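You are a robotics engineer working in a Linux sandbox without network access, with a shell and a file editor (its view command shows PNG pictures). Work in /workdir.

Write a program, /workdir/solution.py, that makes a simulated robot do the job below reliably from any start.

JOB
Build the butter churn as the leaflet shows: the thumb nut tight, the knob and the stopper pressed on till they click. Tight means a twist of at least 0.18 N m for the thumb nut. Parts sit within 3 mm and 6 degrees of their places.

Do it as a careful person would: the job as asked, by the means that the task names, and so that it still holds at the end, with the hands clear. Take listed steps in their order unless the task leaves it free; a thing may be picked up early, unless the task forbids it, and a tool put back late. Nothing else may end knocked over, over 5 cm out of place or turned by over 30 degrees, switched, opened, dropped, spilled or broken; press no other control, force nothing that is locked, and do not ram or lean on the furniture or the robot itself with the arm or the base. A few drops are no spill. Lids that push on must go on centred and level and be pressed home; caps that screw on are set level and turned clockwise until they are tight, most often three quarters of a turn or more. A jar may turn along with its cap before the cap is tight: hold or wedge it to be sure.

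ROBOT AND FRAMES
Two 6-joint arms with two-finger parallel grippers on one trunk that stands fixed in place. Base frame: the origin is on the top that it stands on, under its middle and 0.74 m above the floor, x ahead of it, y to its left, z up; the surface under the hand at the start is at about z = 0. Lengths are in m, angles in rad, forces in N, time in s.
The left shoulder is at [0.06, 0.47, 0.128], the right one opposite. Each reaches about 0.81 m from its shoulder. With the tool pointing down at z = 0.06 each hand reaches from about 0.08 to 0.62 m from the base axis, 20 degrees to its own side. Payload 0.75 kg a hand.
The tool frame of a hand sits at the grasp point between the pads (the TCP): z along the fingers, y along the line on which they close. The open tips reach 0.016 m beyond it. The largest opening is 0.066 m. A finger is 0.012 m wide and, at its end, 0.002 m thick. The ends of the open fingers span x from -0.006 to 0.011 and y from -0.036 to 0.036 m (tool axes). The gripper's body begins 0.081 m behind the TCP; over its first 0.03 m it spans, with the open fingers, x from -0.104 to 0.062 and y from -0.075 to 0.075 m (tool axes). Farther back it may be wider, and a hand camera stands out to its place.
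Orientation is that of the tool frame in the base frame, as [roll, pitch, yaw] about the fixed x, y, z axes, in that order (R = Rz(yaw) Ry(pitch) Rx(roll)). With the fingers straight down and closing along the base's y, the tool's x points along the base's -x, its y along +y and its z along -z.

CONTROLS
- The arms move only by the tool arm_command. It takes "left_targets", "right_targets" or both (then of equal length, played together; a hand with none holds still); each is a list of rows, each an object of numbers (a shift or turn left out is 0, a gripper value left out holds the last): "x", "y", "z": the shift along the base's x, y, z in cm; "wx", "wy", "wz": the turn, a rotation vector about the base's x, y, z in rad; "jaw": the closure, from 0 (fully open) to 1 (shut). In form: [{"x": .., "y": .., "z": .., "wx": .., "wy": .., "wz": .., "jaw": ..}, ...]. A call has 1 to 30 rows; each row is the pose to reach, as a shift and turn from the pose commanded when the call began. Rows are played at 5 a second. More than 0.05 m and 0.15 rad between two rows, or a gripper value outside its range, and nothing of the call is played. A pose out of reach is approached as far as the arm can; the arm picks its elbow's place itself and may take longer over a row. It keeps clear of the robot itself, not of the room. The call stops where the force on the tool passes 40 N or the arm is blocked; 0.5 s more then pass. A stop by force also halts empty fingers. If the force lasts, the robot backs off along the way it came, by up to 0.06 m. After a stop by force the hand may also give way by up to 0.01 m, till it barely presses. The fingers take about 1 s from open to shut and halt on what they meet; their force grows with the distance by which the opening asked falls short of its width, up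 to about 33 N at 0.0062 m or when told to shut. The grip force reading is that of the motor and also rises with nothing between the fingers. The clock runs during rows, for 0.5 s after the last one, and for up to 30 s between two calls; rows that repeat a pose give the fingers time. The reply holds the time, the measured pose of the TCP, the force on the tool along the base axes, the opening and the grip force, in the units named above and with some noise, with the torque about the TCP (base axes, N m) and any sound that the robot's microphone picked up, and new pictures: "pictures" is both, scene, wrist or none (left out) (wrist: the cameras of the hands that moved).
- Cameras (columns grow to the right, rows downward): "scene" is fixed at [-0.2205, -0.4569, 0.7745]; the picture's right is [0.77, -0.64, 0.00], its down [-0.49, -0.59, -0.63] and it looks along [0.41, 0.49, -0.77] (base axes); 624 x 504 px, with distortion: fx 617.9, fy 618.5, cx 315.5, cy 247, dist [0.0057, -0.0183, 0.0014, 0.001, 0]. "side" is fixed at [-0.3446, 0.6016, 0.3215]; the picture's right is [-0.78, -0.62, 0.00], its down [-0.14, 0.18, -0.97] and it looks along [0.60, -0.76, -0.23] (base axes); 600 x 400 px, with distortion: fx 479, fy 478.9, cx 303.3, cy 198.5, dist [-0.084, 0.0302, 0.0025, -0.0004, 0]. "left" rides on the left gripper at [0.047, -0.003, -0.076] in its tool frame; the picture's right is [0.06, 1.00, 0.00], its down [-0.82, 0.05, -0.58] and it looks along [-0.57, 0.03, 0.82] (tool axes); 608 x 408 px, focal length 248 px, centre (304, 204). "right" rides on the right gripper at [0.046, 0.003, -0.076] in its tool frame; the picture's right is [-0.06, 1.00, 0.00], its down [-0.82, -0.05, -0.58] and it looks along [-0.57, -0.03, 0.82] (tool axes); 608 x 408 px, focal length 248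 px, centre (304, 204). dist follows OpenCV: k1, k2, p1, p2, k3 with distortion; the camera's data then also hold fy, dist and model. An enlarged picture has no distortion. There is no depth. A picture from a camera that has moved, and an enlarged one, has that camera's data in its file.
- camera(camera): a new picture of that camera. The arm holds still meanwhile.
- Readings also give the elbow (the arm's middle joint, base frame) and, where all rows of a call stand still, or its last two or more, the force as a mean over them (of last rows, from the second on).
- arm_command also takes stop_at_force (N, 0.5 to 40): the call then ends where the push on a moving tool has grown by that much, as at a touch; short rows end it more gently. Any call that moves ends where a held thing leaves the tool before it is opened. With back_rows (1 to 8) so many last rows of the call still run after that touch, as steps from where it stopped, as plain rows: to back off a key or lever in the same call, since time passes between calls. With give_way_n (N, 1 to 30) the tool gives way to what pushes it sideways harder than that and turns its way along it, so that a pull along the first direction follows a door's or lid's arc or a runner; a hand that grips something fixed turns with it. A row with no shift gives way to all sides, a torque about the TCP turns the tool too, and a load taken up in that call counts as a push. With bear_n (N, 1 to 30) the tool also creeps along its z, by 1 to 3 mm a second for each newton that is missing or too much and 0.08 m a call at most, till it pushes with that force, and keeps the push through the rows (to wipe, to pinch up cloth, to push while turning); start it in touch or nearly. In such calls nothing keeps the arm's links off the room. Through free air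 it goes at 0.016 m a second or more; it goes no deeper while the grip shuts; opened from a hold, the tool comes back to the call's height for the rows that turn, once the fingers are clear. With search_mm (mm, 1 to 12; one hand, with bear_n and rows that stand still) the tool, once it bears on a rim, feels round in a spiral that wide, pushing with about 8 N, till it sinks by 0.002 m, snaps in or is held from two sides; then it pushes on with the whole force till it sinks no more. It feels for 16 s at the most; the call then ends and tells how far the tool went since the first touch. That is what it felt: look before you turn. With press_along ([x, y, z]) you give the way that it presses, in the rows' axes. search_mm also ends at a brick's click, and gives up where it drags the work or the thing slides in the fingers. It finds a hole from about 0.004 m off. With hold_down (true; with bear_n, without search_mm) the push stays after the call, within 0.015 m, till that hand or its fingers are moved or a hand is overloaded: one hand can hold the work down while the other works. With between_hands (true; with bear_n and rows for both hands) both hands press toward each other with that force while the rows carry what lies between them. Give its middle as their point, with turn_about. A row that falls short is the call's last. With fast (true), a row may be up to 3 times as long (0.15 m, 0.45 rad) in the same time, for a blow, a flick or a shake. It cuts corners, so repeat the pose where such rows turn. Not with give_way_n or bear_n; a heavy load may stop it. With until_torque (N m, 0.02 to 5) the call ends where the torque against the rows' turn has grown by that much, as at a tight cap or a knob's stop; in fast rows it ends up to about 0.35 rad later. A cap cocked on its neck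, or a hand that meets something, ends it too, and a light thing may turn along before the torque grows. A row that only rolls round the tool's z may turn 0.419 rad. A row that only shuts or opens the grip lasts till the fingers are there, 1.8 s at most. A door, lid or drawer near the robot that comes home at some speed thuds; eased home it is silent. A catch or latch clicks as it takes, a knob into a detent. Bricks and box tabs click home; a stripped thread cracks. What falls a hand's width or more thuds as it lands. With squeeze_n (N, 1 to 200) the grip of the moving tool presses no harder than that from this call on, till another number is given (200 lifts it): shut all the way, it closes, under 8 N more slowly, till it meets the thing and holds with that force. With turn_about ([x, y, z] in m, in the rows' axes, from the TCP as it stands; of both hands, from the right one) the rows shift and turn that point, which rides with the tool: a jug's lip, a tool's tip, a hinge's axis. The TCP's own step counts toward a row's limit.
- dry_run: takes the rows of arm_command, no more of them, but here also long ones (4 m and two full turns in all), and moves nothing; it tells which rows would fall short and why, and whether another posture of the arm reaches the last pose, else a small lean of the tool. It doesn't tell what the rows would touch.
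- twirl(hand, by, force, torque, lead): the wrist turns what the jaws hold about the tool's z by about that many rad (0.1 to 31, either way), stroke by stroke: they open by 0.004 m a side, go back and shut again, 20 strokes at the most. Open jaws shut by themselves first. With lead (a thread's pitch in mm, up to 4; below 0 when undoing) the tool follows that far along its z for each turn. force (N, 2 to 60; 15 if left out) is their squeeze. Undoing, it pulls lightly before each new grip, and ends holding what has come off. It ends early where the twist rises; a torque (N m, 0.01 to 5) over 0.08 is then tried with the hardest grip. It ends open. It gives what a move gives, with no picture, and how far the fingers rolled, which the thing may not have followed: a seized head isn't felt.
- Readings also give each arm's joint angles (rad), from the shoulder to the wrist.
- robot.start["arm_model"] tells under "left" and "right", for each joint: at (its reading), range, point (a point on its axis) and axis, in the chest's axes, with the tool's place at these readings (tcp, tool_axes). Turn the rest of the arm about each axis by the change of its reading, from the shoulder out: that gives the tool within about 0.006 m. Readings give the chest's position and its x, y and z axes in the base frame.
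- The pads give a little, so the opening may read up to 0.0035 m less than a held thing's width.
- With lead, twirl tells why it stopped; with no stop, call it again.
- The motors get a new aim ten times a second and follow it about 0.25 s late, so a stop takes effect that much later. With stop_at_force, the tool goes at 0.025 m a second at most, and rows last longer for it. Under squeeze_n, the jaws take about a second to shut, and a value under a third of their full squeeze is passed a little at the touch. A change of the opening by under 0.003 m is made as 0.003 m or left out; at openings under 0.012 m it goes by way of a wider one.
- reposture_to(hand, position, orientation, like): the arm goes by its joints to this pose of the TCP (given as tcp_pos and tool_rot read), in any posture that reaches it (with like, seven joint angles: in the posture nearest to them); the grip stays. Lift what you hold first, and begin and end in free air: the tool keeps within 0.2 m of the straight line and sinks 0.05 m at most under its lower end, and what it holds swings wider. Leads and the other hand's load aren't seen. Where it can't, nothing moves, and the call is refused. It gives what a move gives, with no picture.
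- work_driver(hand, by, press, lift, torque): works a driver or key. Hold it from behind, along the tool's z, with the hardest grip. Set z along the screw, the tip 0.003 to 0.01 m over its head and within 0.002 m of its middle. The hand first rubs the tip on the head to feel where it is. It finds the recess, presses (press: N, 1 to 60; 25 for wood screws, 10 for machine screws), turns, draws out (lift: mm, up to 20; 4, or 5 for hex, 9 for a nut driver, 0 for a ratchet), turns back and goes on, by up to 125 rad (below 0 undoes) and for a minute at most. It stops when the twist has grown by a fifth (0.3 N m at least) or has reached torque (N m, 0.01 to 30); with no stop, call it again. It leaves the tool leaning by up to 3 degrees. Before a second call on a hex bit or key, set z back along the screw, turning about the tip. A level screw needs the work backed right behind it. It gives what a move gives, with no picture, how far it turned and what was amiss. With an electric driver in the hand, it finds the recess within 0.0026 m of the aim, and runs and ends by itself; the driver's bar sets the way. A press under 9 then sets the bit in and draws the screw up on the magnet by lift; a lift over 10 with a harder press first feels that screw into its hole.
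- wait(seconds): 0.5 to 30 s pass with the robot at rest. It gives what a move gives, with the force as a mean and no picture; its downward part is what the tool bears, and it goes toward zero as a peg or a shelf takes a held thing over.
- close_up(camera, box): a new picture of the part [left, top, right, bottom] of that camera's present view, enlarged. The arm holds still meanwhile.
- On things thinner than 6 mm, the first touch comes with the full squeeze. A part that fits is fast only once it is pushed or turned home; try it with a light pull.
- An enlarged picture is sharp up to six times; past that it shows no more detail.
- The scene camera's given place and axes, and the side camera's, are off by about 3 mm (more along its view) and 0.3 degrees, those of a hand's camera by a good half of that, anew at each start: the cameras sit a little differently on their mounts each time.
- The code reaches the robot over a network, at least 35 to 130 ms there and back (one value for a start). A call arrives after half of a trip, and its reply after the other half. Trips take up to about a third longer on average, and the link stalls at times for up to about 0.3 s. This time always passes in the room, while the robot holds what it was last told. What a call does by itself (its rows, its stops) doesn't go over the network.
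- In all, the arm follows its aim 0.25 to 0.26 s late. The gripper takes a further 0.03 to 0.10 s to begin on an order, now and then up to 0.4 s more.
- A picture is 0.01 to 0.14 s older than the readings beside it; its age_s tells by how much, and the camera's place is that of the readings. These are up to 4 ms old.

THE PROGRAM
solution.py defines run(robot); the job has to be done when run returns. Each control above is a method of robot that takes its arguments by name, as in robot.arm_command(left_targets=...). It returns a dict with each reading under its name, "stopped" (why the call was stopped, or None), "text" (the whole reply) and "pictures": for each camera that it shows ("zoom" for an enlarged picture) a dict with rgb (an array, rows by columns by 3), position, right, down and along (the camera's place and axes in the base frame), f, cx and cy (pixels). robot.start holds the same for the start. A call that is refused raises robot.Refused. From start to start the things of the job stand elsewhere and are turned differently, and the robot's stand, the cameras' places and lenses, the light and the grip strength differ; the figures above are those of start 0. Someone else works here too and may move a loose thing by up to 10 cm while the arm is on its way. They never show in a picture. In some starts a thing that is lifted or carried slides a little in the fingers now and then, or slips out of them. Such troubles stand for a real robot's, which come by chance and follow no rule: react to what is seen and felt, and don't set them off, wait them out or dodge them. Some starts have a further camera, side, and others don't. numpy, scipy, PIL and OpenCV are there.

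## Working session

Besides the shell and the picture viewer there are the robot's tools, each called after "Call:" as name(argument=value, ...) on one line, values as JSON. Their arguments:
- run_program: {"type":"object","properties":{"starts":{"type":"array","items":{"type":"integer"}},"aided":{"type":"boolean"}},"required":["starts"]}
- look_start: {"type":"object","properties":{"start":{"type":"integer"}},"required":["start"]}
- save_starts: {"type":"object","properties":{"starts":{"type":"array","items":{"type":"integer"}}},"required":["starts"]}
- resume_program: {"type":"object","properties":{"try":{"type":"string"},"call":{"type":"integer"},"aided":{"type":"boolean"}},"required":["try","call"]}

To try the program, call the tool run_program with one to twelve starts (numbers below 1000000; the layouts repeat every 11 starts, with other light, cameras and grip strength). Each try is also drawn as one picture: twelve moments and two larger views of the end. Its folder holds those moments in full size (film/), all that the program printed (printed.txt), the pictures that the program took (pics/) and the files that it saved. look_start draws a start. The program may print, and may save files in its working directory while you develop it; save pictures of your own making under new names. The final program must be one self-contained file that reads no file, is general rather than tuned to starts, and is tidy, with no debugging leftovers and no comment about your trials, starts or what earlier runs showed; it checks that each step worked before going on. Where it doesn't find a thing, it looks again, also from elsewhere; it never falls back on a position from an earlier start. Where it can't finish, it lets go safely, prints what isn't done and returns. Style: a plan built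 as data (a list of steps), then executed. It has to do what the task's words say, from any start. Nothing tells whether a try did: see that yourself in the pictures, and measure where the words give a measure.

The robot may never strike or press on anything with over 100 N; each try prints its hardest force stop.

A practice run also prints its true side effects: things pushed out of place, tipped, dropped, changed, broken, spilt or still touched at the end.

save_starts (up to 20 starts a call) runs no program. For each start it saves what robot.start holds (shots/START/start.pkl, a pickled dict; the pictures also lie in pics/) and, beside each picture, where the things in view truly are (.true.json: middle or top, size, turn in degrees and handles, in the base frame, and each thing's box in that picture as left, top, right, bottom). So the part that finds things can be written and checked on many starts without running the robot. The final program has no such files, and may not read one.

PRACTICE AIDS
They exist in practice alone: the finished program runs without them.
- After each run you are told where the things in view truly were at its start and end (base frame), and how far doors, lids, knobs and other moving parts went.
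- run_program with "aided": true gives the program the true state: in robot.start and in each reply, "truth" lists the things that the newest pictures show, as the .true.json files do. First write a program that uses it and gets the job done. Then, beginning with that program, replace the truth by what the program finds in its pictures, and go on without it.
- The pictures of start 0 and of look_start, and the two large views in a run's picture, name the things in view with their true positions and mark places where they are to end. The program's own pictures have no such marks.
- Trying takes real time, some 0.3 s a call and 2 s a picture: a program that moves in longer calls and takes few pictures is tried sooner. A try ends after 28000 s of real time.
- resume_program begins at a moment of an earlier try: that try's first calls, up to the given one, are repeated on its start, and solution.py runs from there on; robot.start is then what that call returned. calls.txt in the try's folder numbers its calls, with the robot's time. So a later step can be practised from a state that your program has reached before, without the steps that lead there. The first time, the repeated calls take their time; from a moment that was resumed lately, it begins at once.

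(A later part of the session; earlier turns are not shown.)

```bash
cd /workdir && ls && cat mk.sh && wc -l src/*
```

```text
cal1.py
cal2.py
cal3.py
cal4.py
crankgrip.py
crankopt.py
crankslip.py
debug.txt
dev.py
devtail.py
exp_drop.py
exp_inject.py
explib.py
explink.py
fing.py
geo.py
gs.py
held2.py
hole.py
j2.py
j3.py
j4.py
jl.py
mk.sh
mock.py
pics
pin1.py
res.py
runs
scan.py
scores.py
sheet.py
shots
show.py
slides.py
slips.py
solution.py
src
start0
t1.py
t2.py
t3.py
t4.py
t5.py
t6.py
tc.py
tk.py
tq.py
tq2.py
tq3.py
tq4.py
tune.py
v
#!/bin/bash
cd /workdir; cat src/*.py > solution.py; if [ "$1" != final ]; then cat devtail.py >> solution.py; echo "$1" >> solution.py; fi; python3 -c "exec(open('solution.py').read())" && wc -l solution.py
   83 src/a_head.py
  259 src/b_arm.py
  122 src/c_shapes.py
   49 src/d_parts.py
  262 src/e_vision.py
  134 src/f_hand.py
  106 src/g_plan.py
  237 src/h_bench.py
  656 src/i_build.py
 1908 total
```

```bash
cd /workdir && cat src/h_bench.py
```

```text
# ---------------------------------------------------------------- finding things and moving among them

LEAST_SCORE = {"shaft": 0.3, "washer": 0.42, "lower dasher": 0.26, "upper dasher": 0.26, "lid": 0.35, "crank": 0.3}
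CLEARANCE = 15 * MM
SIDE_ROOM = 582 * MM
LEVELS = np.array([0, 80, 110, 140, 170, 200, 240, 280, 320]) * MM


def fence_gap(balls):
    """How far the balls stay from the slanted space at the back, where the leaflet stands."""
    x, y, z, radius = np.moveaxis(balls, -1, 0)
    return np.max([(0.33 + 0.5 * z - x) / np.hypot(1, 0.5), np.abs(y + 0.05) - 0.26, z - 0.27], 0) - radius


def column_gap(balls, top, radius):
    radial = np.linalg.norm(balls[..., :2] - top[:2], axis=-1) - radius
    above = balls[..., 2] - top[2]
    return np.where((radial > 0) & (above > 0), np.hypot(radial, above), np.maximum(radial, above)) - balls[..., 3]


class Bench:
    """The hands, the things, and the stack of those that are built together."""

    def __init__(self, robot):
        self.link = Link(robot)
        self.hands = {side: Hand(self.link, side) for side in ("left", "right")}
        self.things = {name: Thing(name, foot * MM) for name, foot in FEET.items()}
        self.stack = [self.things["pot"]]
        self.holders = {}

    def other(self, hand):
        return self.hands["left" if hand.side == "right" else "right"]

    @property
    def base(self):
        """The part by which the stack is best found."""
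        return self.things["lid" if self.things["lid"] in self.stack else "pot"]

    @property
    def top(self):
        return max(member.foot + member.shape.height for member in self.stack)

    def standing(self):
        return [thing for thing in self.things.values() if isinstance(thing.frame, Snapshot)]

    def under(self, point):
        """The parts of the stack that lie under and round a point on it."""
        return [member for member in self.stack
                if point[2] > 60 * MM and np.linalg.norm((member.centre - point)[:2]) < member.shape.radius]

    def columns(self, spared=()):
        """The top and the radius of a column round each thing that stands and each empty holder."""
        return [*self.holders.values(), *((thing.pose[:3, 3] + UP * thing.shape.height, thing.shape.radius)
                                          for thing in self.standing() if thing not in spared)]

    def gaps(self, hand, path, spared=(), opening=None):
        """For each obstacle, how far the hand stays from it at each point of a path."""
        balls = np.array([hand.balls(joints, opening) for joints in path])
        theirs = self.other(hand).balls()
        between = np.linalg.norm(balls[..., None, :3] - theirs[:, :3], axis=-1) - balls[..., None, 3] - theirs[:, 3]
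        _, y, z, radius = np.moveaxis(balls, -1, 0)
        gaps = [fence_gap(balls), between.min(-1), z - radius + 10 * MM, SIDE_ROOM - np.abs(y) - radius]
        return np.array(gaps + [column_gap(balls, *column) for column in self.columns(spared)]).min(-1)

    def route(self, hand, goal, opening):
        """The lowest clear way to a pose: straight up, across, and straight down."""
        origin = hand.pose
        rises, drops = (np.unique(np.maximum(LEVELS - end[2, 3], 0)) for end in (origin, goal))
        for rise, drop in sorted(itertools.product(rises, drops), key=sum):
            over = hand.solve(shifted(goal, UP * drop))
            if over is None:
                continue
            try:
                path = hand.line(shifted(origin, UP * rise), 30 * MM) if rise else [hand.joints]
                path += hand.arc(path[-1], over) + (hand.line(goal, 25 * MM, over) if drop else [])
            except Setback:
                continue
            gaps = self.gaps(hand, [hand.joints] + path, opening=max(opening or 0, hand.opening))
            if (gaps.min(1) > np.minimum(CLEARANCE, gaps[:, [0, -1]].min(1)) - 3 * MM).all() and hand.permits(path):
                return path
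        raise Setback(f"the {hand.side} hand has no clear way to {np.round(goal[:3, 3], 3)}")

    def travel(self, hand, goal, opening=None):
        if not hand.follow(self.route(hand, goal, opening), opening):
            raise hand.fell_short()

    def stand_at(self, hand, x, side, z):
        position = np.array([x, side if hand.side == "left" else -side, z]) * MM
        if hand.held:
            position[2] += hand.held.local[2, 3]
        self.travel(hand, pose(position, hand_rotation(0, 12 * DEG)), None if hand.held else WIDEST)

    def rest(self, hand):
        if np.linalg.norm(np.abs(hand.pose[:3, 3]) - np.array(REST) * MM) > 30 * MM:
            self.stand_at(hand, *REST)

    def blinds(self, view, thing, alone=False):
        """What may hide a thing in a view, as it moves alone or with its stack."""
        camera, held = inverse(view.frame.pose), view.frame.hand.held
        if thing is held:
            return []
        others = [other for other in self.stack if other.frame and other is not thing and (thing in self.stack or other.name == "pot")]
        anchor = apply(camera, thing.centre) if others and thing in self.stack and not alone else None
        return [(other.shape, camera @ other.pose, anchor) for other in others] + ([(held.shape, camera @ held.pose, None)] if held else [])

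    def match(self, view, thing, guess, span, slack, tilt, spin, alone=False):
        """The best fit of a thing near a guess in the base frame."""
        blinds, hinge = self.blinds(view, thing, alone), thing.hinge if alone else None
        fits = locate(view, thing.shape, inverse(view.frame.pose) @ guess, span, slack, tilt, spin, blinds, hinge=hinge)
        return max(fits, key=lambda fit: fit.score * fit.count / (fit.count + 15), default=Fit(guess))

    @staticmethod
    def holds_up(thing, fit):
        return fit.score > LEAST_SCORE.get(thing.name, 0.45) and fit.count > 25

    def see(self, view, thing, span, slack, tilt, spin=0.0, alone=False):
        """Finds a thing again near where it was, moved alone or with its stack; tells whether it is there."""
        fit = self.match(view, thing, thing.pose, span, slack, tilt, spin, alone)
        if not self.holds_up(thing, fit):
            return False
        if alone:
            thing.place(view.frame, view.frame.pose @ fit.pose)
        else:
            self.shift_with(thing, view.frame, view.frame.pose @ fit.pose)
        return True

    def sight(self, hand, thing, span, spin=0.0):
        """Looks anew at a standing thing and learns from it; tells whether it is there."""
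        before = thing.centre
        view = hand.look(thing.surroundings(min(span, 15 * MM), max(thing.shape.face[2] - 70 * MM, 0)))
        if not any(self.see(view, thing, reach, 8 * MM, 2 * DEG, spin) for reach in (span, 8 * MM)):
            return False
        self.see(view, thing, 2 * MM, 8 * MM, 3 * DEG, min(spin, 6 * DEG))
        thing.stay += np.linalg.norm((thing.centre - before)[:2]) > 25 * MM
        hand.note(thing)
        return True

    def find_hole(self, hand, thing):
        """Finds which way the hole in a thing of the stack lies; tells whether it shows."""
        view = hand.look(thing.surroundings(10 * MM, thing.shape.face[2]))
        seen, blinds = inverse(view.frame.pose) @ thing.frame.pose @ thing.local, self.blinds(view, thing, alone=True)
        support, angle = max((hole_support(view, thing.shape, spun(seen, angle), blinds), angle) for angle in np.arange(0, 360, 2) * DEG)
        thing.local = spun(thing.local, angle)
        return support > 20 and self.see(view, thing, 2 * MM, 8 * MM, 3 * DEG, 4 * DEG, alone=True)

    def glance(self, hand):
        """Where this hand sees the middle of the stack; what the other hand knows of it stays as it is."""
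        known = [(member, member.frame, member.local) for member in self.stack]
        seen, centre = self.sight(hand, self.base, 30 * MM), self.base.centre
        for member, frame, local in known:
            member.frame, member.local = frame, local
        if not seen:
            raise Setback("the churn isn't seen from the side")
        return centre

    def is_free(self, thing, placed):
        """Whether a thing could stand at this place, where no other known one does."""
        taken = [(top, 20 * MM) for name, (top, _) in self.holders.items() if name != thing.name]
        taken += [(other.pose[:3, 3], max(20 * MM, 0.7 * other.shape.outline[:, 0].max())) for other in self.standing() if other is not thing]
        return thing in self.stack or all(np.linalg.norm((placed[:3, 3] - place)[:2]) > reach for place, reach in taken)

    def likely_places(self, views, thing):
        """The poses at which a thing may stand in these (view, middle, span), the likeliest first."""
        found = []
        for view, middle, span in views:
            camera = view.frame.pose
            guess = inverse(camera) @ pose([*middle, thing.foot])
            for fit in locate(view, thing.shape, guess, span, 6 * MM, 2 * DEG, np.pi, self.blinds(view, thing), int(span / 0.025)):
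                placed = upright(camera @ fit.pose, thing.shape.face)
                if fit.score > 0.22 and fit.share > 0.4 and self.is_free(thing, placed):
                    found.append((fit.score * fit.share, placed))
        places = []
        for _, placed in sorted(found, key=lambda pair: -pair[0]):
            if all(np.linalg.norm((placed - other)[:3, 3]) > 10 * MM for other in places):
                places.append(placed)
        return places

    def pick_out(self, hand, views, thing):
        """Looks closer at the likeliest places of a thing in wide views; tells whether it is at one of them."""
        best = None
        for placed in self.likely_places(views, thing)[:3]:
            trial = Thing(thing.name, thing.foot)
            trial.place(Snapshot(hand), placed)
            view = hand.look(trial.surroundings(8 * MM))
            spin, share = (np.pi, 0.6) if thing.shape.radius < 20 * MM else (8 * DEG, 0.3)
            closer = self.match(view, thing, placed, 4 * MM, 16 * MM, 3 * DEG, spin)
            if self.holds_up(thing, closer) and closer.share > share and (best is None or closer.score > best[0].score):
                best = closer, view.frame
                if closer.score > LEAST_SCORE.get(thing.name, 0.45) + 0.1:
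                    break
        if best:
            self.shift_with(thing, best[1], best[1].pose @ best[0].pose)
            thing.stay += 1
            hand.note(thing)
        return best is not None

    def shift_with(self, thing, frame, placed):
        """Sets a thing's pose; if it is in the stack, the whole stack goes along, and its base keeps its heading."""
        if thing in self.stack and thing.frame:
            shift = apply(placed, thing.shape.face) - thing.centre
            for member in self.stack:
                member.place(frame, shifted(member.pose, shift))
            if thing is self.base:
                placed = spun(placed, heading(thing.pose) - heading(placed))
        thing.place(frame, placed)

    def search(self, hand, things, lookouts):
        """Goes from one lookout to the next till all these things are found; tells whether they were."""
        self.rest(self.other(hand))
        for lookout in lookouts:
            try:
                self.stand_at(hand, *lookout, LOOKOUT_HEIGHT)
            except Setback:
                continue
            middle = hand.pose[:2, 3] + [0.02, 0]
            views = [(hand.look(), middle, 0.16)]
            things = [thing for thing in things if not self.pick_out(hand, views, thing)]
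            if any(thing.shape.radius < 20 * MM for thing in things):
                tiles = [middle + 0.1 * np.array(step) for step in itertools.product((-1, 0, 1), repeat=2)]
                views = [(hand.look(np.c_[disc(0.07, *tile), np.full(24, 0.015)]), tile, 0.055) for tile in tiles]
                things = [thing for thing in things if thing.shape.radius > 20 * MM or not self.pick_out(hand, views, thing)]
            if not things:
                return True
        return False

    def survey(self, step):
        """Finds anew those parts of a survey that aren't built in yet."""
        things = [self.things[name] for name in step.parts if self.things[name] not in self.stack[1:]]
        for thing in things:
            thing.frame = thing.local = None
        self.search(self.hands[step.hand], things, step.lookouts)

    def find_churn(self, hand):
        if not self.search(hand, [self.base], POT_LOOKOUTS):
            raise Setback("the churn isn't found")
```

```bash
cd /workdir && cat src/i_build.py
```

```text
# ---------------------------------------------------------------- carrying out the steps

TIP_REACH = 16 * MM
TIP = UP * TIP_REACH
TRIES = 8


class Task:
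    """One step of the plan as it is carried out. After a setback it recovers and is performed again."""

    def __init__(self, bench, step, part="pot"):
        self.bench, self.step = bench, step
        self.hand, self.thing = bench.hands[step.hand], bench.things[part]

    def choose(self, options, spared, opening=None):
        """The cheapest choice of (cost, choice, poses) whose poses the hand reaches, clear of all but the spared."""
        hand, ranked = self.hand, []
        for cost, choice, goals in options:
            path = [hand.solve(goal, margin=0.02) for goal in goals]
            if all(joints is not None for joints in path):
                gap = self.bench.gaps(hand, path, spared, opening).min()
                if gap > -8 * MM:
                    ranked.append((cost + max(12 - gap / MM, 0) / 3 + max(map(hand.strain, path)), choice, goals))
        for spare, (_, choice, goals) in itertools.product((8 * MM, 0), sorted(ranked, key=lambda option: option[0])[:12]):
            with suppress(Setback):
                path = self.bench.route(hand, goals[0], opening)
                inward = unit((hand.chain.points[0] - goals[-1][:3, 3]) * [1, 1, 0]) - UP
                if hand.permits(path + hand.line(shifted(goals[-1], inward * spare), 20 * MM, path[-1])):
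                    return choice
        raise Setback(f"no pose of the {hand.side} hand suits the {self.thing.name}")

    def align(self, aim, point, watch, tolerance, above=0.0):
        """Moves, looks and corrects till a point of the tool is in line with where the aim has it, and so far above."""
        hand = self.hand

        def error():
            return apply(aim(), point()) + UP * above - apply(hand.pose, point())

        for _ in range(3):
            tilt = np.linalg.norm(turn_vector(aim()[:3, :3] @ hand.pose[:3, :3].T)[:2])
            far_off = tilt > 1.8 * DEG or np.linalg.norm(error()[:2]) > 4 * MM or abs(error()[2]) > 7 * MM
            if far_off and hand.solve(shifted(aim(), UP * above), hand.joints) is not None:
                hand.move(shifted(aim(), UP * above), 10 * MM)
            for _ in range(2):
                if abs(error()[2]) > 1.5 * MM:
                    hand.dip(-error()[2])
            hand.trim(point(), aim(), 0.65 * tolerance)
            watch()
            if np.linalg.norm(hand.miss(point(), aim())[:2]) < tolerance and abs(error()[2]) < 2.5 * MM:
                return

    def rise(self):
        """Takes the fingertips, and what they hold, straight up to over all that stands near them."""
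        hand, tips = self.hand, apply(self.hand.pose, TIP)
        near = [top[2] for top, radius in self.bench.columns() if np.linalg.norm((top - tips)[:2]) < radius + 60 * MM]
        level = max(near + [40 * MM]) + 12 * MM
        lowest = min(tips[2], hand.held.pose[2, 3] if hand.held else np.inf)
        if lowest < level - 3 * MM:
            try:
                hand.move(shifted(hand.pose, UP * (level - lowest)), 12 * MM, learn=False)
            except Setback:
                hand.dip(lowest - level, learn=False)

    def recover(self):
        self.rise()

    def abandon(self):
        self.recover()


class Surveying(Task):
    def perform(self):
        self.bench.survey(self.step)


class Shifting(Task):
    OPENING = 28 * MM

    def pinch(self, angle, side, lean, shift):
        rotation = hand_rotation(angle + side * 90 * DEG, lean)
        tips = self.thing.centre + turn(UP * angle)[:, 0] * self.thing.shape.face_radii.mean() - UP * 14 * MM + shift
        return pose(tips - rotation @ [3 * MM, 0, TIP_REACH], rotation)

    def way(self, margin):
        """The shift that brings the pot so far inside its limits."""
        place, low, high = self.thing.centre[:2], np.array(self.step.low) * MM, np.array(self.step.high) * MM
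        return np.r_[np.where((place < low) | (place > high), np.clip(place, low + margin, high - margin) - place, 0), 0]

    def slide(self):
        bench, hand, pot = self.bench, self.hand, self.thing
        way, options = self.way(10 * MM), []
        for choice in itertools.product(np.arange(0, 360, 30) * DEG, (1, -1), (0, 12 * DEG)):
            goals = [self.pinch(*choice, shift) for shift in (UP * 80 * MM, 0, way)]
            options.append((2 * abs(unit(way) @ goals[0][:3, 0]) + 0.3 * abs(yaw_of(goals[0])) + choice[2], choice, goals))
        choice = self.choose(options, bench.stack, self.OPENING)
        bench.travel(hand, self.pinch(*choice, UP * 80 * MM), self.OPENING)
        expected = pot.centre
        if not bench.sight(hand, pot, 20 * MM) or np.linalg.norm(pot.centre - expected) > 15 * MM:
            return
        hand.move(self.pinch(*choice, 0), 12 * MM)
        hand.grip(0, 25)
        if hand.opening < 6 * MM:
            hand.move(shifted(hand.pose, way), 4 * MM, learn=False)
            bench.shift_with(pot, Snapshot(hand), shifted(pot.pose, way))
            pot.stay += 1
        hand.grip(self.OPENING)
        hand.move(shifted(hand.pose, UP * 80 * MM), 15 * MM)

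    def perform(self):
        if self.thing.frame is None:
            self.bench.find_churn(self.hand)
        for _ in range(3):
            if self.way(0).any():
                self.bench.rest(self.bench.other(self.hand))
                self.slide()
                self.bench.find_churn(self.hand)

    def recover(self):
        self.hand.grip(self.OPENING)
        self.rise()


class Setting(Task):
    """Takes a part and sets it on its seat."""

    def __init__(self, bench, step):
        super().__init__(bench, step, step.part)
        self.grip, self.opening = step.grip, (step.grip.width + 16) * MM
        self.gate = step.gates[0]
        self.stance = self.home = None
        self.tried = []
        self.angle = self.held_score = self.setbacks = 0
        self.touching = False

    @property
    def guide(self):
        return self.bench.things[self.gate.guide]

    # ------------------------------------------------------------ taking

    def grasp(self, lift, stance=None):
        yaw, lean, sway = stance or self.stance
        placed = self.thing.pose
        rotation = hand_rotation(yaw + (heading(placed) if self.grip.yaws else 0), lean, sway)
        tips = apply(placed, UP * (self.grip.tips * MM + lift))
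        return pose(tips - rotation @ [self.grip.pad * MM, 0, TIP_REACH], rotation)

    def choose_stance(self, lift):
        grip, options = self.grip, []
        for yaw, lean, sway in itertools.product(grip.yaws or range(-120, 121, 20), grip.leans, grip.sways):
            stance = (yaw * DEG, lean * DEG, sway * DEG)
            goals = [self.grasp(height, stance) for height in (lift, 0)]
            twist = yaw_of(goals[0]) if grip.facing is None else wrap((yaw - grip.facing) * DEG)
            tried = sum(abs(wrap(stance[0] - old, np.pi)) < 25 * DEG for old in self.tried)
            options.append((0.5 * grip.leans.index(lean) + 0.3 * abs(sway) + abs(twist) + 2 * tried, stance, goals))
        self.stance = self.choose(options, [self.thing] + self.bench.under(self.thing.centre), self.opening)

    def hover_over_part(self, lift):
        """Brings the open hand over the part, wherever it now is."""
        bench, hand, thing = self.bench, self.hand, self.thing
        for _ in range(3):
            if thing.frame is None:
                bench.survey(TRAYS[hand.side])
            if thing.frame is None and not bench.search(hand, [thing], POT_LOOKOUTS):
                break
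            self.choose_stance(lift)
            bench.travel(hand, self.grasp(lift), self.opening)
            expected = thing.centre
            if not bench.sight(hand, thing, 20 * MM, np.pi if thing.shape.radius < 20 * MM else 20 * DEG):
                thing.frame = None
            elif np.linalg.norm(thing.centre - expected) < 25 * MM:
                return
        raise Setback(f"the {thing.name} isn't found")

    def watch_part(self):
        view = self.hand.look(self.thing.surroundings(8 * MM, max(self.thing.shape.face[2] - 70 * MM, 0)))
        if not self.bench.see(view, self.thing, 5 * MM, 3 * MM, 1.5 * DEG, 6 * DEG):
            raise Setback(f"the {self.thing.name} is no longer under the hand")

    def is_gripped(self):
        return -5.5 * MM < self.hand.opening - self.grip.width * MM < 2.5 * MM

    def take(self):
        bench, hand, thing, grip = self.bench, self.hand, self.thing, self.grip
        over = thing.shape.height - grip.tips * MM + 5 * MM
        self.hover_over_part(over + 25 * MM)
        self.tried.append(self.stance[0])
        for lift, tolerance in ((over, 2.5 * MM), (0, 1.2 * MM)):
            self.align(lambda: self.grasp(lift), lambda: TIP, self.watch_part, tolerance)
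        stood, on_stack = thing.pose, bench.under(thing.centre)
        self.home = self.home if on_stack else stood
        hand.grip(0, grip.squeeze)
        if not self.is_gripped():
            raise Setback(f"the fingers missed the {thing.name}")
        hand.held, self.held_score, self.touching, self.setbacks = thing, 1.0, False, 0
        thing.place(hand, stood)
        thing.local = shifted(thing.local, [0, -apply(thing.local, UP * grip.tips * MM)[1], 0])
        hand.move(shifted(hand.pose, UP * 40 * MM), 10 * MM)
        self.watch_held(hand.look(thing.surroundings(6 * MM)))
        if thing.name in HOLDERS:
            radius, height = np.array(HOLDERS[thing.name]) * MM
            bench.holders.setdefault(thing.name, (np.r_[stood[:2, 3], height], radius))
        if on_stack:
            self.rise()

    def slips(self):
        """The poses to which the part may have slid or tipped in the fingers."""
        thing, pads = self.thing, self.hand.pose @ pose(0.75 * TIP)
        for drop in np.arange(0, min(thing.shape.height - self.grip.tips * MM, 30 * MM), 5 * MM):
            yield shifted(thing.pose, -UP * drop)
        for axis in np.array([(1, 0, 0), (-1, 0, 0), (0, 1, 0), (0, -1, 0)]):
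            yield pads @ pose(rotation=turn(axis * 10 * DEG)) @ inverse(pads) @ thing.pose

    def watch_held(self, view):
        """Finds how the part sits in the fingers. The more it seems to have tipped, the better that has to fit."""
        bench, thing = self.bench, self.thing
        if not self.is_gripped():
            raise Setback(f"the {thing.name} has slipped out")
        fit = bench.match(view, thing, thing.pose, 1.5 * MM, 1.5 * MM, 0.7 * DEG, 3 * DEG)
        if fit.score < 0.9 * self.held_score:
            axis = (inverse(view.frame.pose) @ thing.pose)[:3, 2]
            fits = [bench.match(view, thing, guess, 6 * MM, 8 * MM, 6 * DEG, 20 * DEG) for guess in self.slips()]
            fit = max([fit] + fits, key=lambda other: other.score - 0.02 * (other is not fit) - 0.3 * np.linalg.norm(other.pose[:3, 2] - axis))
        if not bench.holds_up(thing, fit) and fit.score < 0.75 * self.held_score:
            raise Setback(f"the {thing.name} isn't seen in the fingers")
        self.held_score = fit.score
        thing.place(self.hand, view.frame.pose @ fit.pose)

    # ------------------------------------------------------------ building in

    def seat(self, height, angle=None):
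        """The part's pose with its foot at a height over the table, in line with its guide."""
        angle = self.angle if angle is None else angle
        if self.step.key is not None:
            angle += heading(self.bench.things["shaft"].pose) + self.step.key * DEG
        return pose(apply(self.guide.pose, [self.step.radius * MM, 0, height - self.guide.foot]), turn(UP * angle))

    def carry(self, height, angle=None):
        return self.seat(height, angle) @ inverse(self.thing.local)

    def height(self):
        """How high the part's foot is over the table."""
        return self.thing.pose[2, 3] - self.guide.pose[2, 3] + self.guide.foot

    def stand_off(self, angle):
        goal = self.carry(self.bench.top + 22 * MM, angle)
        if self.step.beside:
            goal = self.carry(self.bench.top + 22 * MM, angle - yaw_of(goal))
            return shifted(goal, [0, self.step.beside * MM * (1 if self.hand.side == "left" else -1), 0])
        return shifted(goal, turn(UP * yaw_of(goal))[:, 0] * self.step.ahead * MM)

    def choose_angle(self):
        step, options = self.step, []
        for angle in np.arange(0, 360, 15 if step.key is None else 60) * DEG:
            goals = [self.stand_off(angle), self.carry(self.bench.top, angle), self.carry((step.foot + step.drop) * MM, angle)]
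            cost = abs(yaw_of(goals[1])) if step.heading is None else abs(wrap(angle - step.heading * DEG))
            options.append((cost, angle, goals[bool(step.beside):]))
        self.angle = self.choose(options, self.bench.under(self.seat(self.bench.top)[:3, 3]))

    def inspect_stack(self, guide):
        """Looks at the pot or its lid, then closer at a guide on its axis; tells whether they are where they were."""
        bench, hand, base = self.bench, self.hand, self.bench.base
        if not bench.sight(hand, base, 25 * MM):
            return False
        if guide is base:
            return not (self.step.radius and hand.held) or bench.find_hole(hand, base)
        guide.place(base.frame, pose(base.pose[:3, 3] + UP * (guide.foot - base.foot), turn(UP * heading(guide.pose))))
        lowest = max(guide.shape.height - (55 if base.name == "pot" else 30) * MM, 0)
        view = hand.look(guide.surroundings(18 * MM if base.name == "pot" else 8 * MM, lowest))
        span = 8 * MM if base.name == "pot" else 3 * MM
        return bench.see(view, guide, span, 1.5 * MM, 0.7 * DEG, np.pi, alone=True)

    def hover_over_stack(self):
        bench, hand = self.bench, self.hand
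        self.gate, self.touching = self.step.gates[0], False
        for _ in range(3):
            self.choose_angle()
            bench.travel(hand, self.stand_off(self.angle))
            expected = self.seat(0.0)
            if not self.inspect_stack(self.guide):
                bench.find_churn(hand)
            elif np.linalg.norm((self.seat(0.0) - expected)[:2, 3]) < 25 * MM:
                self.choose_angle()
                return
        raise Setback("the churn isn't where it is looked for")

    def watch_both(self):
        """Sees the held part and the gate's landmark in one view. Once they may touch, that may be pushed or hidden."""
        thing, landmark = self.thing, self.bench.things[self.gate.landmark or self.gate.guide]
        circle = disc(np.clip(thing.shape.radius + 8 * MM, 20 * MM, 30 * MM))
        points = apply(thing.pose, [(x, y, z) for x, y in circle for z in (-20 * MM, min(thing.shape.height, 35 * MM))])
        if len(landmark.shape.face_radii):
            points = np.vstack([points, landmark.surroundings(2 * MM, landmark.shape.face[2])])
        view = self.hand.look(points)
        self.watch_held(view)
        alone, spin = self.touching and landmark.hinge is not None, 0.0 if landmark.name == "lid" else 4 * DEG
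< truncated lines 299-315 >
...ing, count):
        """Leans on the part a little and stirs it round."""
        self.hand.shake(self.hand.command + 0.006 * np.eye(6)[1], size, 60 * DEG, fading, count)

    def pass_gate(self, gate):
        """Sets the part in line, pushes it gently into the fit, and rubs it round on the rim if it doesn't go in."""
        inside, self.gate = (gate.height - gate.depth) * MM, gate
        for attempt in range(4):
            self.line_up(gate.height * MM, gate.tolerance * MM, 4 * MM)
            self.hand.dip(self.height() - inside + 4.5 * MM, learn=False)
            if (attempt or self.height() > inside - 0.5 * MM) and self.is_gripped():
                self.rub(0.018 + 0.006 * attempt, 0.96, 18)
            self.watch_both()
            beside = np.linalg.norm((self.thing.pose - self.seat(inside))[:2, 3])
            if self.height() < inside and beside < 5 * MM and self.thing.is_level:
                return
        raise Setback(f"the {self.thing.name} doesn't go in")

    def lower(self, height):
        """Takes the part down to a height, and on the way into the middle of the churn if it is on a leaning shaft."""
        guide = self.guide
        if guide.hinge is not None:
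            lean = (self.bench.base.centre - guide.centre) * [1, 1, 0]
            guide.place(guide.frame, tipped(guide.pose, guide.hinge, guide.shape.face, lean))
        for level in (max(self.height() - 10 * MM, height), height):
            if self.height() > level + 1.5 * MM:
                self.hand.move(self.carry(level), 8 * MM, learn=False)
        for slack in (2.5 * MM, 4 * MM, 5 * MM, 5 * MM):
            if self.height() < height + slack:
                return
            self.hand.dip(3 * MM, learn=False)
            self.rub(0.018, 0.9, 9)
        raise Setback(f"the {self.thing.name} sticks on its way down")

    def release(self, height):
        """Opens the fingers; from now on the part belongs to the stack, with its foot at this height."""
        bench, hand, thing = self.bench, self.hand, self.thing
        hand.grip((self.grip.width + 10) * MM)
        hand.held = None
        thing.foot = self.step.foot * MM
        thing.place(Snapshot(hand), self.seat(height))
        thing.stay += 1
        bench.stack.append(thing)
        bench.things["shaft"].hinge = None if bench.things["bush"] in bench.stack else UP * 9 * MM

    def put_on(self):
        self.lower((self.step.foot + self.step.drop) * MM)
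        self.release(self.step.foot * MM)

    def unstack(self):
        """Counts the part as loose again, so that it is taken anew."""
        self.bench.stack.remove(self.thing)
        self.thing.foot = self.thing.pose[2, 3]

    def fasten(self):
        """A part that is merely set only has to be down on its seat."""
        self.check_seat(7.5 * MM)

    def look_at_seat(self):
        """Finds the part on the stack; tells how far from its seat it is."""
        thing = self.thing
        self.rise()
        expected, to_gate = thing.pose, self.step.gates[0].height * MM - self.height()
        for lift in [0, 8 * MM, 16 * MM] + [to_gate] * int(to_gate > 20 * MM):
            thing.place(thing.frame, shifted(expected, UP * lift))
            view = self.hand.look(thing.surroundings(10 * MM, max(thing.shape.face[2] - 70 * MM, 0)))
            if self.bench.see(view, thing, 8 * MM, 6 * MM, 3 * DEG, 30 * DEG if lift else 10 * DEG, alone=True):
                return (thing.pose - self.seat(thing.foot))[:3, 3]
        thing.place(thing.frame, expected)
        if self.setbacks > 1:
            self.unstack()
            self.count_as_lost()
        raise Setback(f"the {thing.name} isn't seen on the churn")

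    def check_seat(self, leeway):
        """A part that is beside its seat, canted or more than the leeway over it has to be taken anew."""
        error = self.look_at_seat()
        if np.linalg.norm(error[:2]) > 10 * MM or error[2] > leeway or not self.thing.is_level:
            self.unstack()
            raise Setback(f"the {self.thing.name} isn't down on its seat")

    def perform(self):
        """Goes on from wherever the part is: loose, in the hand or on the stack."""
        bench = self.bench
        if self.thing not in bench.stack:
            bench.rest(bench.other(self.hand))
            if bench.base.frame is None:
                bench.find_churn(self.hand)
            if not self.hand.held:
                self.take()
            self.hover_over_stack()
            self.line_up(bench.top + 7 * MM, 1.5 * MM, 0.0)
            self.touching = True
            for gate in self.step.gates:
                self.pass_gate(gate)
            self.put_on()
        self.fasten()
        self.withdraw()

    def withdraw(self):
        self.rise()

    def put_back(self):
        hand, goal = self.hand, self.home @ inverse(self.thing.local)
        self.bench.travel(hand, shifted(goal, UP * 40 * MM))
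        with suppress(Setback):
            hand.move(shifted(goal, UP * MM), 8 * MM)
        hand.grip(self.opening)
        hand.held = None
        self.count_as_lost()
        self.rise()

    def count_as_lost(self):
        self.thing.frame, self.thing.foot = None, FEET[self.thing.name] * MM

    def recover(self):
        """Gets the hand clear. A part that fails again is taken anew, or looked for elsewhere if it isn't on the stack."""
        bench, hand, thing = self.bench, self.hand, self.thing
        self.setbacks += 1
        if hand.held:
            hand.call("wait", seconds=1)
        if hand.held and not self.is_gripped():
            if self.touching or bench.under(thing.centre):
                self.release(self.step.foot * MM)
            else:
                hand.held = None
                self.count_as_lost()
        if not hand.held and hand.opening > 2 * MM:
            hand.grip(max(hand.opening, (self.grip.width + 10) * MM))
        self.withdraw()
        if hand.held and bench.base.name == "pot":
            Shifting(bench, replace(RECENTRE_POT, hand=bench.other(hand).side)).perform()
        if hand.held and self.setbacks > 1 and thing.name not in HOLDERS:
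            self.put_back()
        if thing in bench.stack:
            bench.find_churn(hand)
            if thing is not bench.base and self.inspect_stack(self.guide):
                thing.place(self.guide.frame, self.seat(self.height()))

    def abandon(self):
        with suppress(Setback):
            self.recover()
        if self.hand.held:
            self.put_back()


class Pressing(Setting):
    """Sets a part into its fit and presses it home with the shut fingers."""

    FORCES = (10, 14, 18, 21, 24, 27, 30)

    def __init__(self, bench, step):
        super().__init__(bench, step)
        bench.link.sounds.clear()

    def has_clicked(self):
        return any(word in sound for sound in self.bench.link.sounds for word in ("snap", "click"))

    def put_on(self):
        self.release(self.height())

    def fingertips_on(self, stance, lift):
        rotation = hand_rotation(*stance)
        return pose(apply(self.thing.pose, UP * (self.thing.shape.height + lift)) - rotation @ TIP, rotation)

    def fasten(self):
        hand, options = self.hand, []
        if self.has_clicked():
            return
        self.check_seat(14 * MM)
        for twist, lean in itertools.product(np.array([0, -20, 20, -40, 40]) * DEG, np.array([6, 12, 18, 24]) * DEG):
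            stance = (yaw_of(hand.pose) + twist, lean)
            options.append((5 * lean + abs(twist), stance, [self.fingertips_on(stance, lift) for lift in (35 * MM, 0)]))
        stance = self.choose(options, [self.thing, self.guide], 0.0)
        self.bench.travel(hand, self.fingertips_on(stance, 35 * MM), 0.0)
        hand.grip(0, 33)
        self.align(lambda: self.fingertips_on(stance, 7 * MM), lambda: TIP, lambda: None, 1 * MM)
        hand.dip(7 * MM, learn=False)
        for force in self.FORCES:
            if not self.has_clicked():
                hand.send([hand.command] * 10, bear_n=force, press_along=[0, 0, -1])
        hand.dip(-45 * MM, learn=False)
        hand.forget_command()
        self.rise()
        hand.grip(45 * MM)
        if not self.has_clicked():
            raise Setback(f"the {self.thing.name} hasn't clicked")
        self.thing.place(Snapshot(hand), self.seat(self.thing.foot))


class Blocker:
    """The shut fingers of a free hand stand in the crank's way, so that the shaft can't turn with the nut."""

    RADIUS, HEIGHT = 36 * MM, 151 * MM

    def __init__(self, bench, hand):
        self.bench, self.hand = bench, hand
        self.centre = self.angle = None
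        self.near = False

    def stance(self, out, rise=0.0, lean=78 * DEG):
        rotation = hand_rotation(self.angle, lean)
        tips = np.r_[self.centre[:2], self.HEIGHT + rise] + turn(UP * self.angle)[:, 0] * (self.RADIUS + out)
        return pose(tips - rotation @ [3 * MM, 0, TIP_REACH], rotation)

    def go_in(self):
        bench, hand = self.bench, self.hand
        crank = heading(bench.things["crank"].pose)
        self.angle = next(angle for angle in np.array([80, 90, 70, 60, 100, 50]) * DEG if abs(wrap(angle - crank)) > 24 * DEG)
        self.centre = bench.base.centre
        bench.travel(hand, self.stance(118 * MM, 40 * MM, 20 * DEG), 0.0)
        self.near = True
        hand.move(self.stance(58 * MM, 15 * MM))
        for out in (30 * MM, 0):
            self.centre = bench.glance(hand)
            hand.move(self.stance(out), 8 * MM)

    def go_out(self):
        if self.near:
            self.hand.move(self.stance(58 * MM, 15 * MM), 12 * MM)
            self.hand.move(self.stance(118 * MM, 40 * MM, 20 * DEG))
            self.near = False
            self.bench.rest(self.hand)


class Screwing(Setting):
    """Sets the nut on its thread and turns it by half turns, and near its seat by short strokes in which the fingers
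    close across the blocker's push. Then it turns the freed crank on, by the nut, to where its pin is easy to reach."""

    TORQUE, WRIST_FRICTION, STIFFNESS, WINDUP = 0.28, 0.05, 0.26, 30 * DEG
    STROKES, CRANK_HEADING = 36, -35 * DEG

    def __init__(self, bench, step):
        super().__init__(bench, step)
        self.blocker = Blocker(bench, bench.other(self.hand))
        self.tight, self.twist = False, 0.0

    def put_on(self):
        """An upright hand starts the thread at once; a leaning one lets go, to take the nut anew."""
        leaning = any(self.stance[1:])
        self.hand.dip(3 * MM, 0 if leaning else -90 * DEG - yaw_of(self.hand.pose), learn=False, until_torque=self.TORQUE)
        self.release(self.height())
        if leaning:
            self.rise()

    def regrip(self):
        rotation = hand_rotation(yaw_of(self.hand.pose))
        return pose(np.r_[self.thing.centre[:2], self.seat((self.step.foot + 7) * MM)[2, 3]] - rotation @ TIP, rotation)

    def watch_nut(self):
        base = self.bench.base
        view = self.hand.look(base.surroundings(2 * MM, base.shape.face[2]))
        any(self.bench.see(view, base, span, 1.5 * MM, 0.5 * DEG) for span in (8 * MM, 25 * MM))
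        if not self.bench.see(view, self.thing, 3 * MM, 4 * MM, 1 * DEG, alone=True):
            raise Setback("the nut isn't seen on the shaft")

    def stroke(self, angle, middle=0.0):
        """Grips the nut anew and turns it, through a middle yaw, and notes the twist that it bears at the end."""
        hand = self.hand
        hand.dip(-2 * MM, middle - angle / 2 - yaw_of(hand.pose), learn=False)
        self.watch_nut()
        if np.linalg.norm(hand.miss(TIP, self.regrip())[:2]) > 1.5 * MM or abs((self.regrip() - hand.pose)[2, 3]) > 2.5 * MM:
            self.align(self.regrip, lambda: TIP, self.watch_nut, 1.5 * MM)
        hand.grip(0, 200)
        if not self.is_gripped():
            raise Setback("the fingers missed the nut")
        turned = hand.dip(2 * MM, angle, learn=False, until_torque=self.TORQUE * (1 if angle < 0 else 1.5))
        self.twist = hand.read("wrist_torque")[2] - self.WRIST_FRICTION if turned else self.TORQUE
        if not self.is_gripped():
            raise Setback("the nut has slipped out of the fingers")
        hand.grip(self.opening)

    def tighten(self):
        """Turns the nut till it clearly bears, then on by the angle that the full torque asks. If it bears before
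        it is down on the washer, it is eased off again."""
        for _ in range(self.STROKES):
            bearing = self.twist > 0.4 * self.TORQUE
            missing = (self.TORQUE - self.twist) / self.STIFFNESS + self.WINDUP
            if bearing or self.height() < (self.step.foot + 2.2) * MM:
                self.stroke(-np.clip(missing, self.WINDUP, 70 * DEG), 90 * DEG)
            else:
                self.stroke(-np.pi)
            if bearing and self.twist > 0.75 * self.TORQUE:
                if self.height() < (self.step.foot + 3) * MM:
                    return
                self.stroke(np.pi)
        raise Setback("the nut doesn't get tight")

    def fasten(self):
        hand, crank = self.hand, self.bench.things["crank"]
        if self.tight:
            return
        if np.linalg.norm((self.regrip() - hand.pose)[:3, 3]) > 15 * MM:
            self.bench.travel(hand, shifted(self.regrip(), UP * 25 * MM), self.opening)
            self.align(self.regrip, lambda: TIP, self.watch_nut, 2.5 * MM, 25 * MM)
        self.blocker.go_in()
        self.tighten()
        self.tight = True
        self.blocker.go_out()
        self.stroke(self.CRANK_HEADING - self.blocker.angle - 15 * DEG)
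        crank.place(crank.frame, spun(crank.pose, self.CRANK_HEADING - heading(crank.pose)))

    def withdraw(self):
        self.rise()
        self.hand.dip(0, -yaw_of(self.hand.pose))
        self.blocker.go_out()

    def recover(self):
        super().recover()
        if self.thing in self.bench.stack:
            self.inspect_stack(self.bench.things["crank"])


TASKS = {"survey": Surveying, "shift": Shifting, "set": Setting, "press": Pressing, "screw": Screwing}


def carry_out(task):
    """Tries a task till it is done; gives the last setback if it can't be."""
    for attempt in range(1, TRIES + 1):
        try:
            return task.perform()
        except Setback as setback:
            with suppress(Setback):
                task.recover() if attempt < TRIES else task.abandon()
            if attempt == TRIES:
                return setback


def execute(bench, plan):
    for index, step in enumerate(plan):
        setback = carry_out(TASKS[step.kind](bench, step))
        if setback and isinstance(step, Step):
            left = [later.part for later in plan[index:] if isinstance(later, Step)]
            print(f"Not done: {', '.join(left)} ({setback}).")
            break
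    for hand in bench.hands.values():
        with suppress(Setback):
            bench.rest(hand)


def run(robot):
    execute(Bench(robot), PLAN)
```

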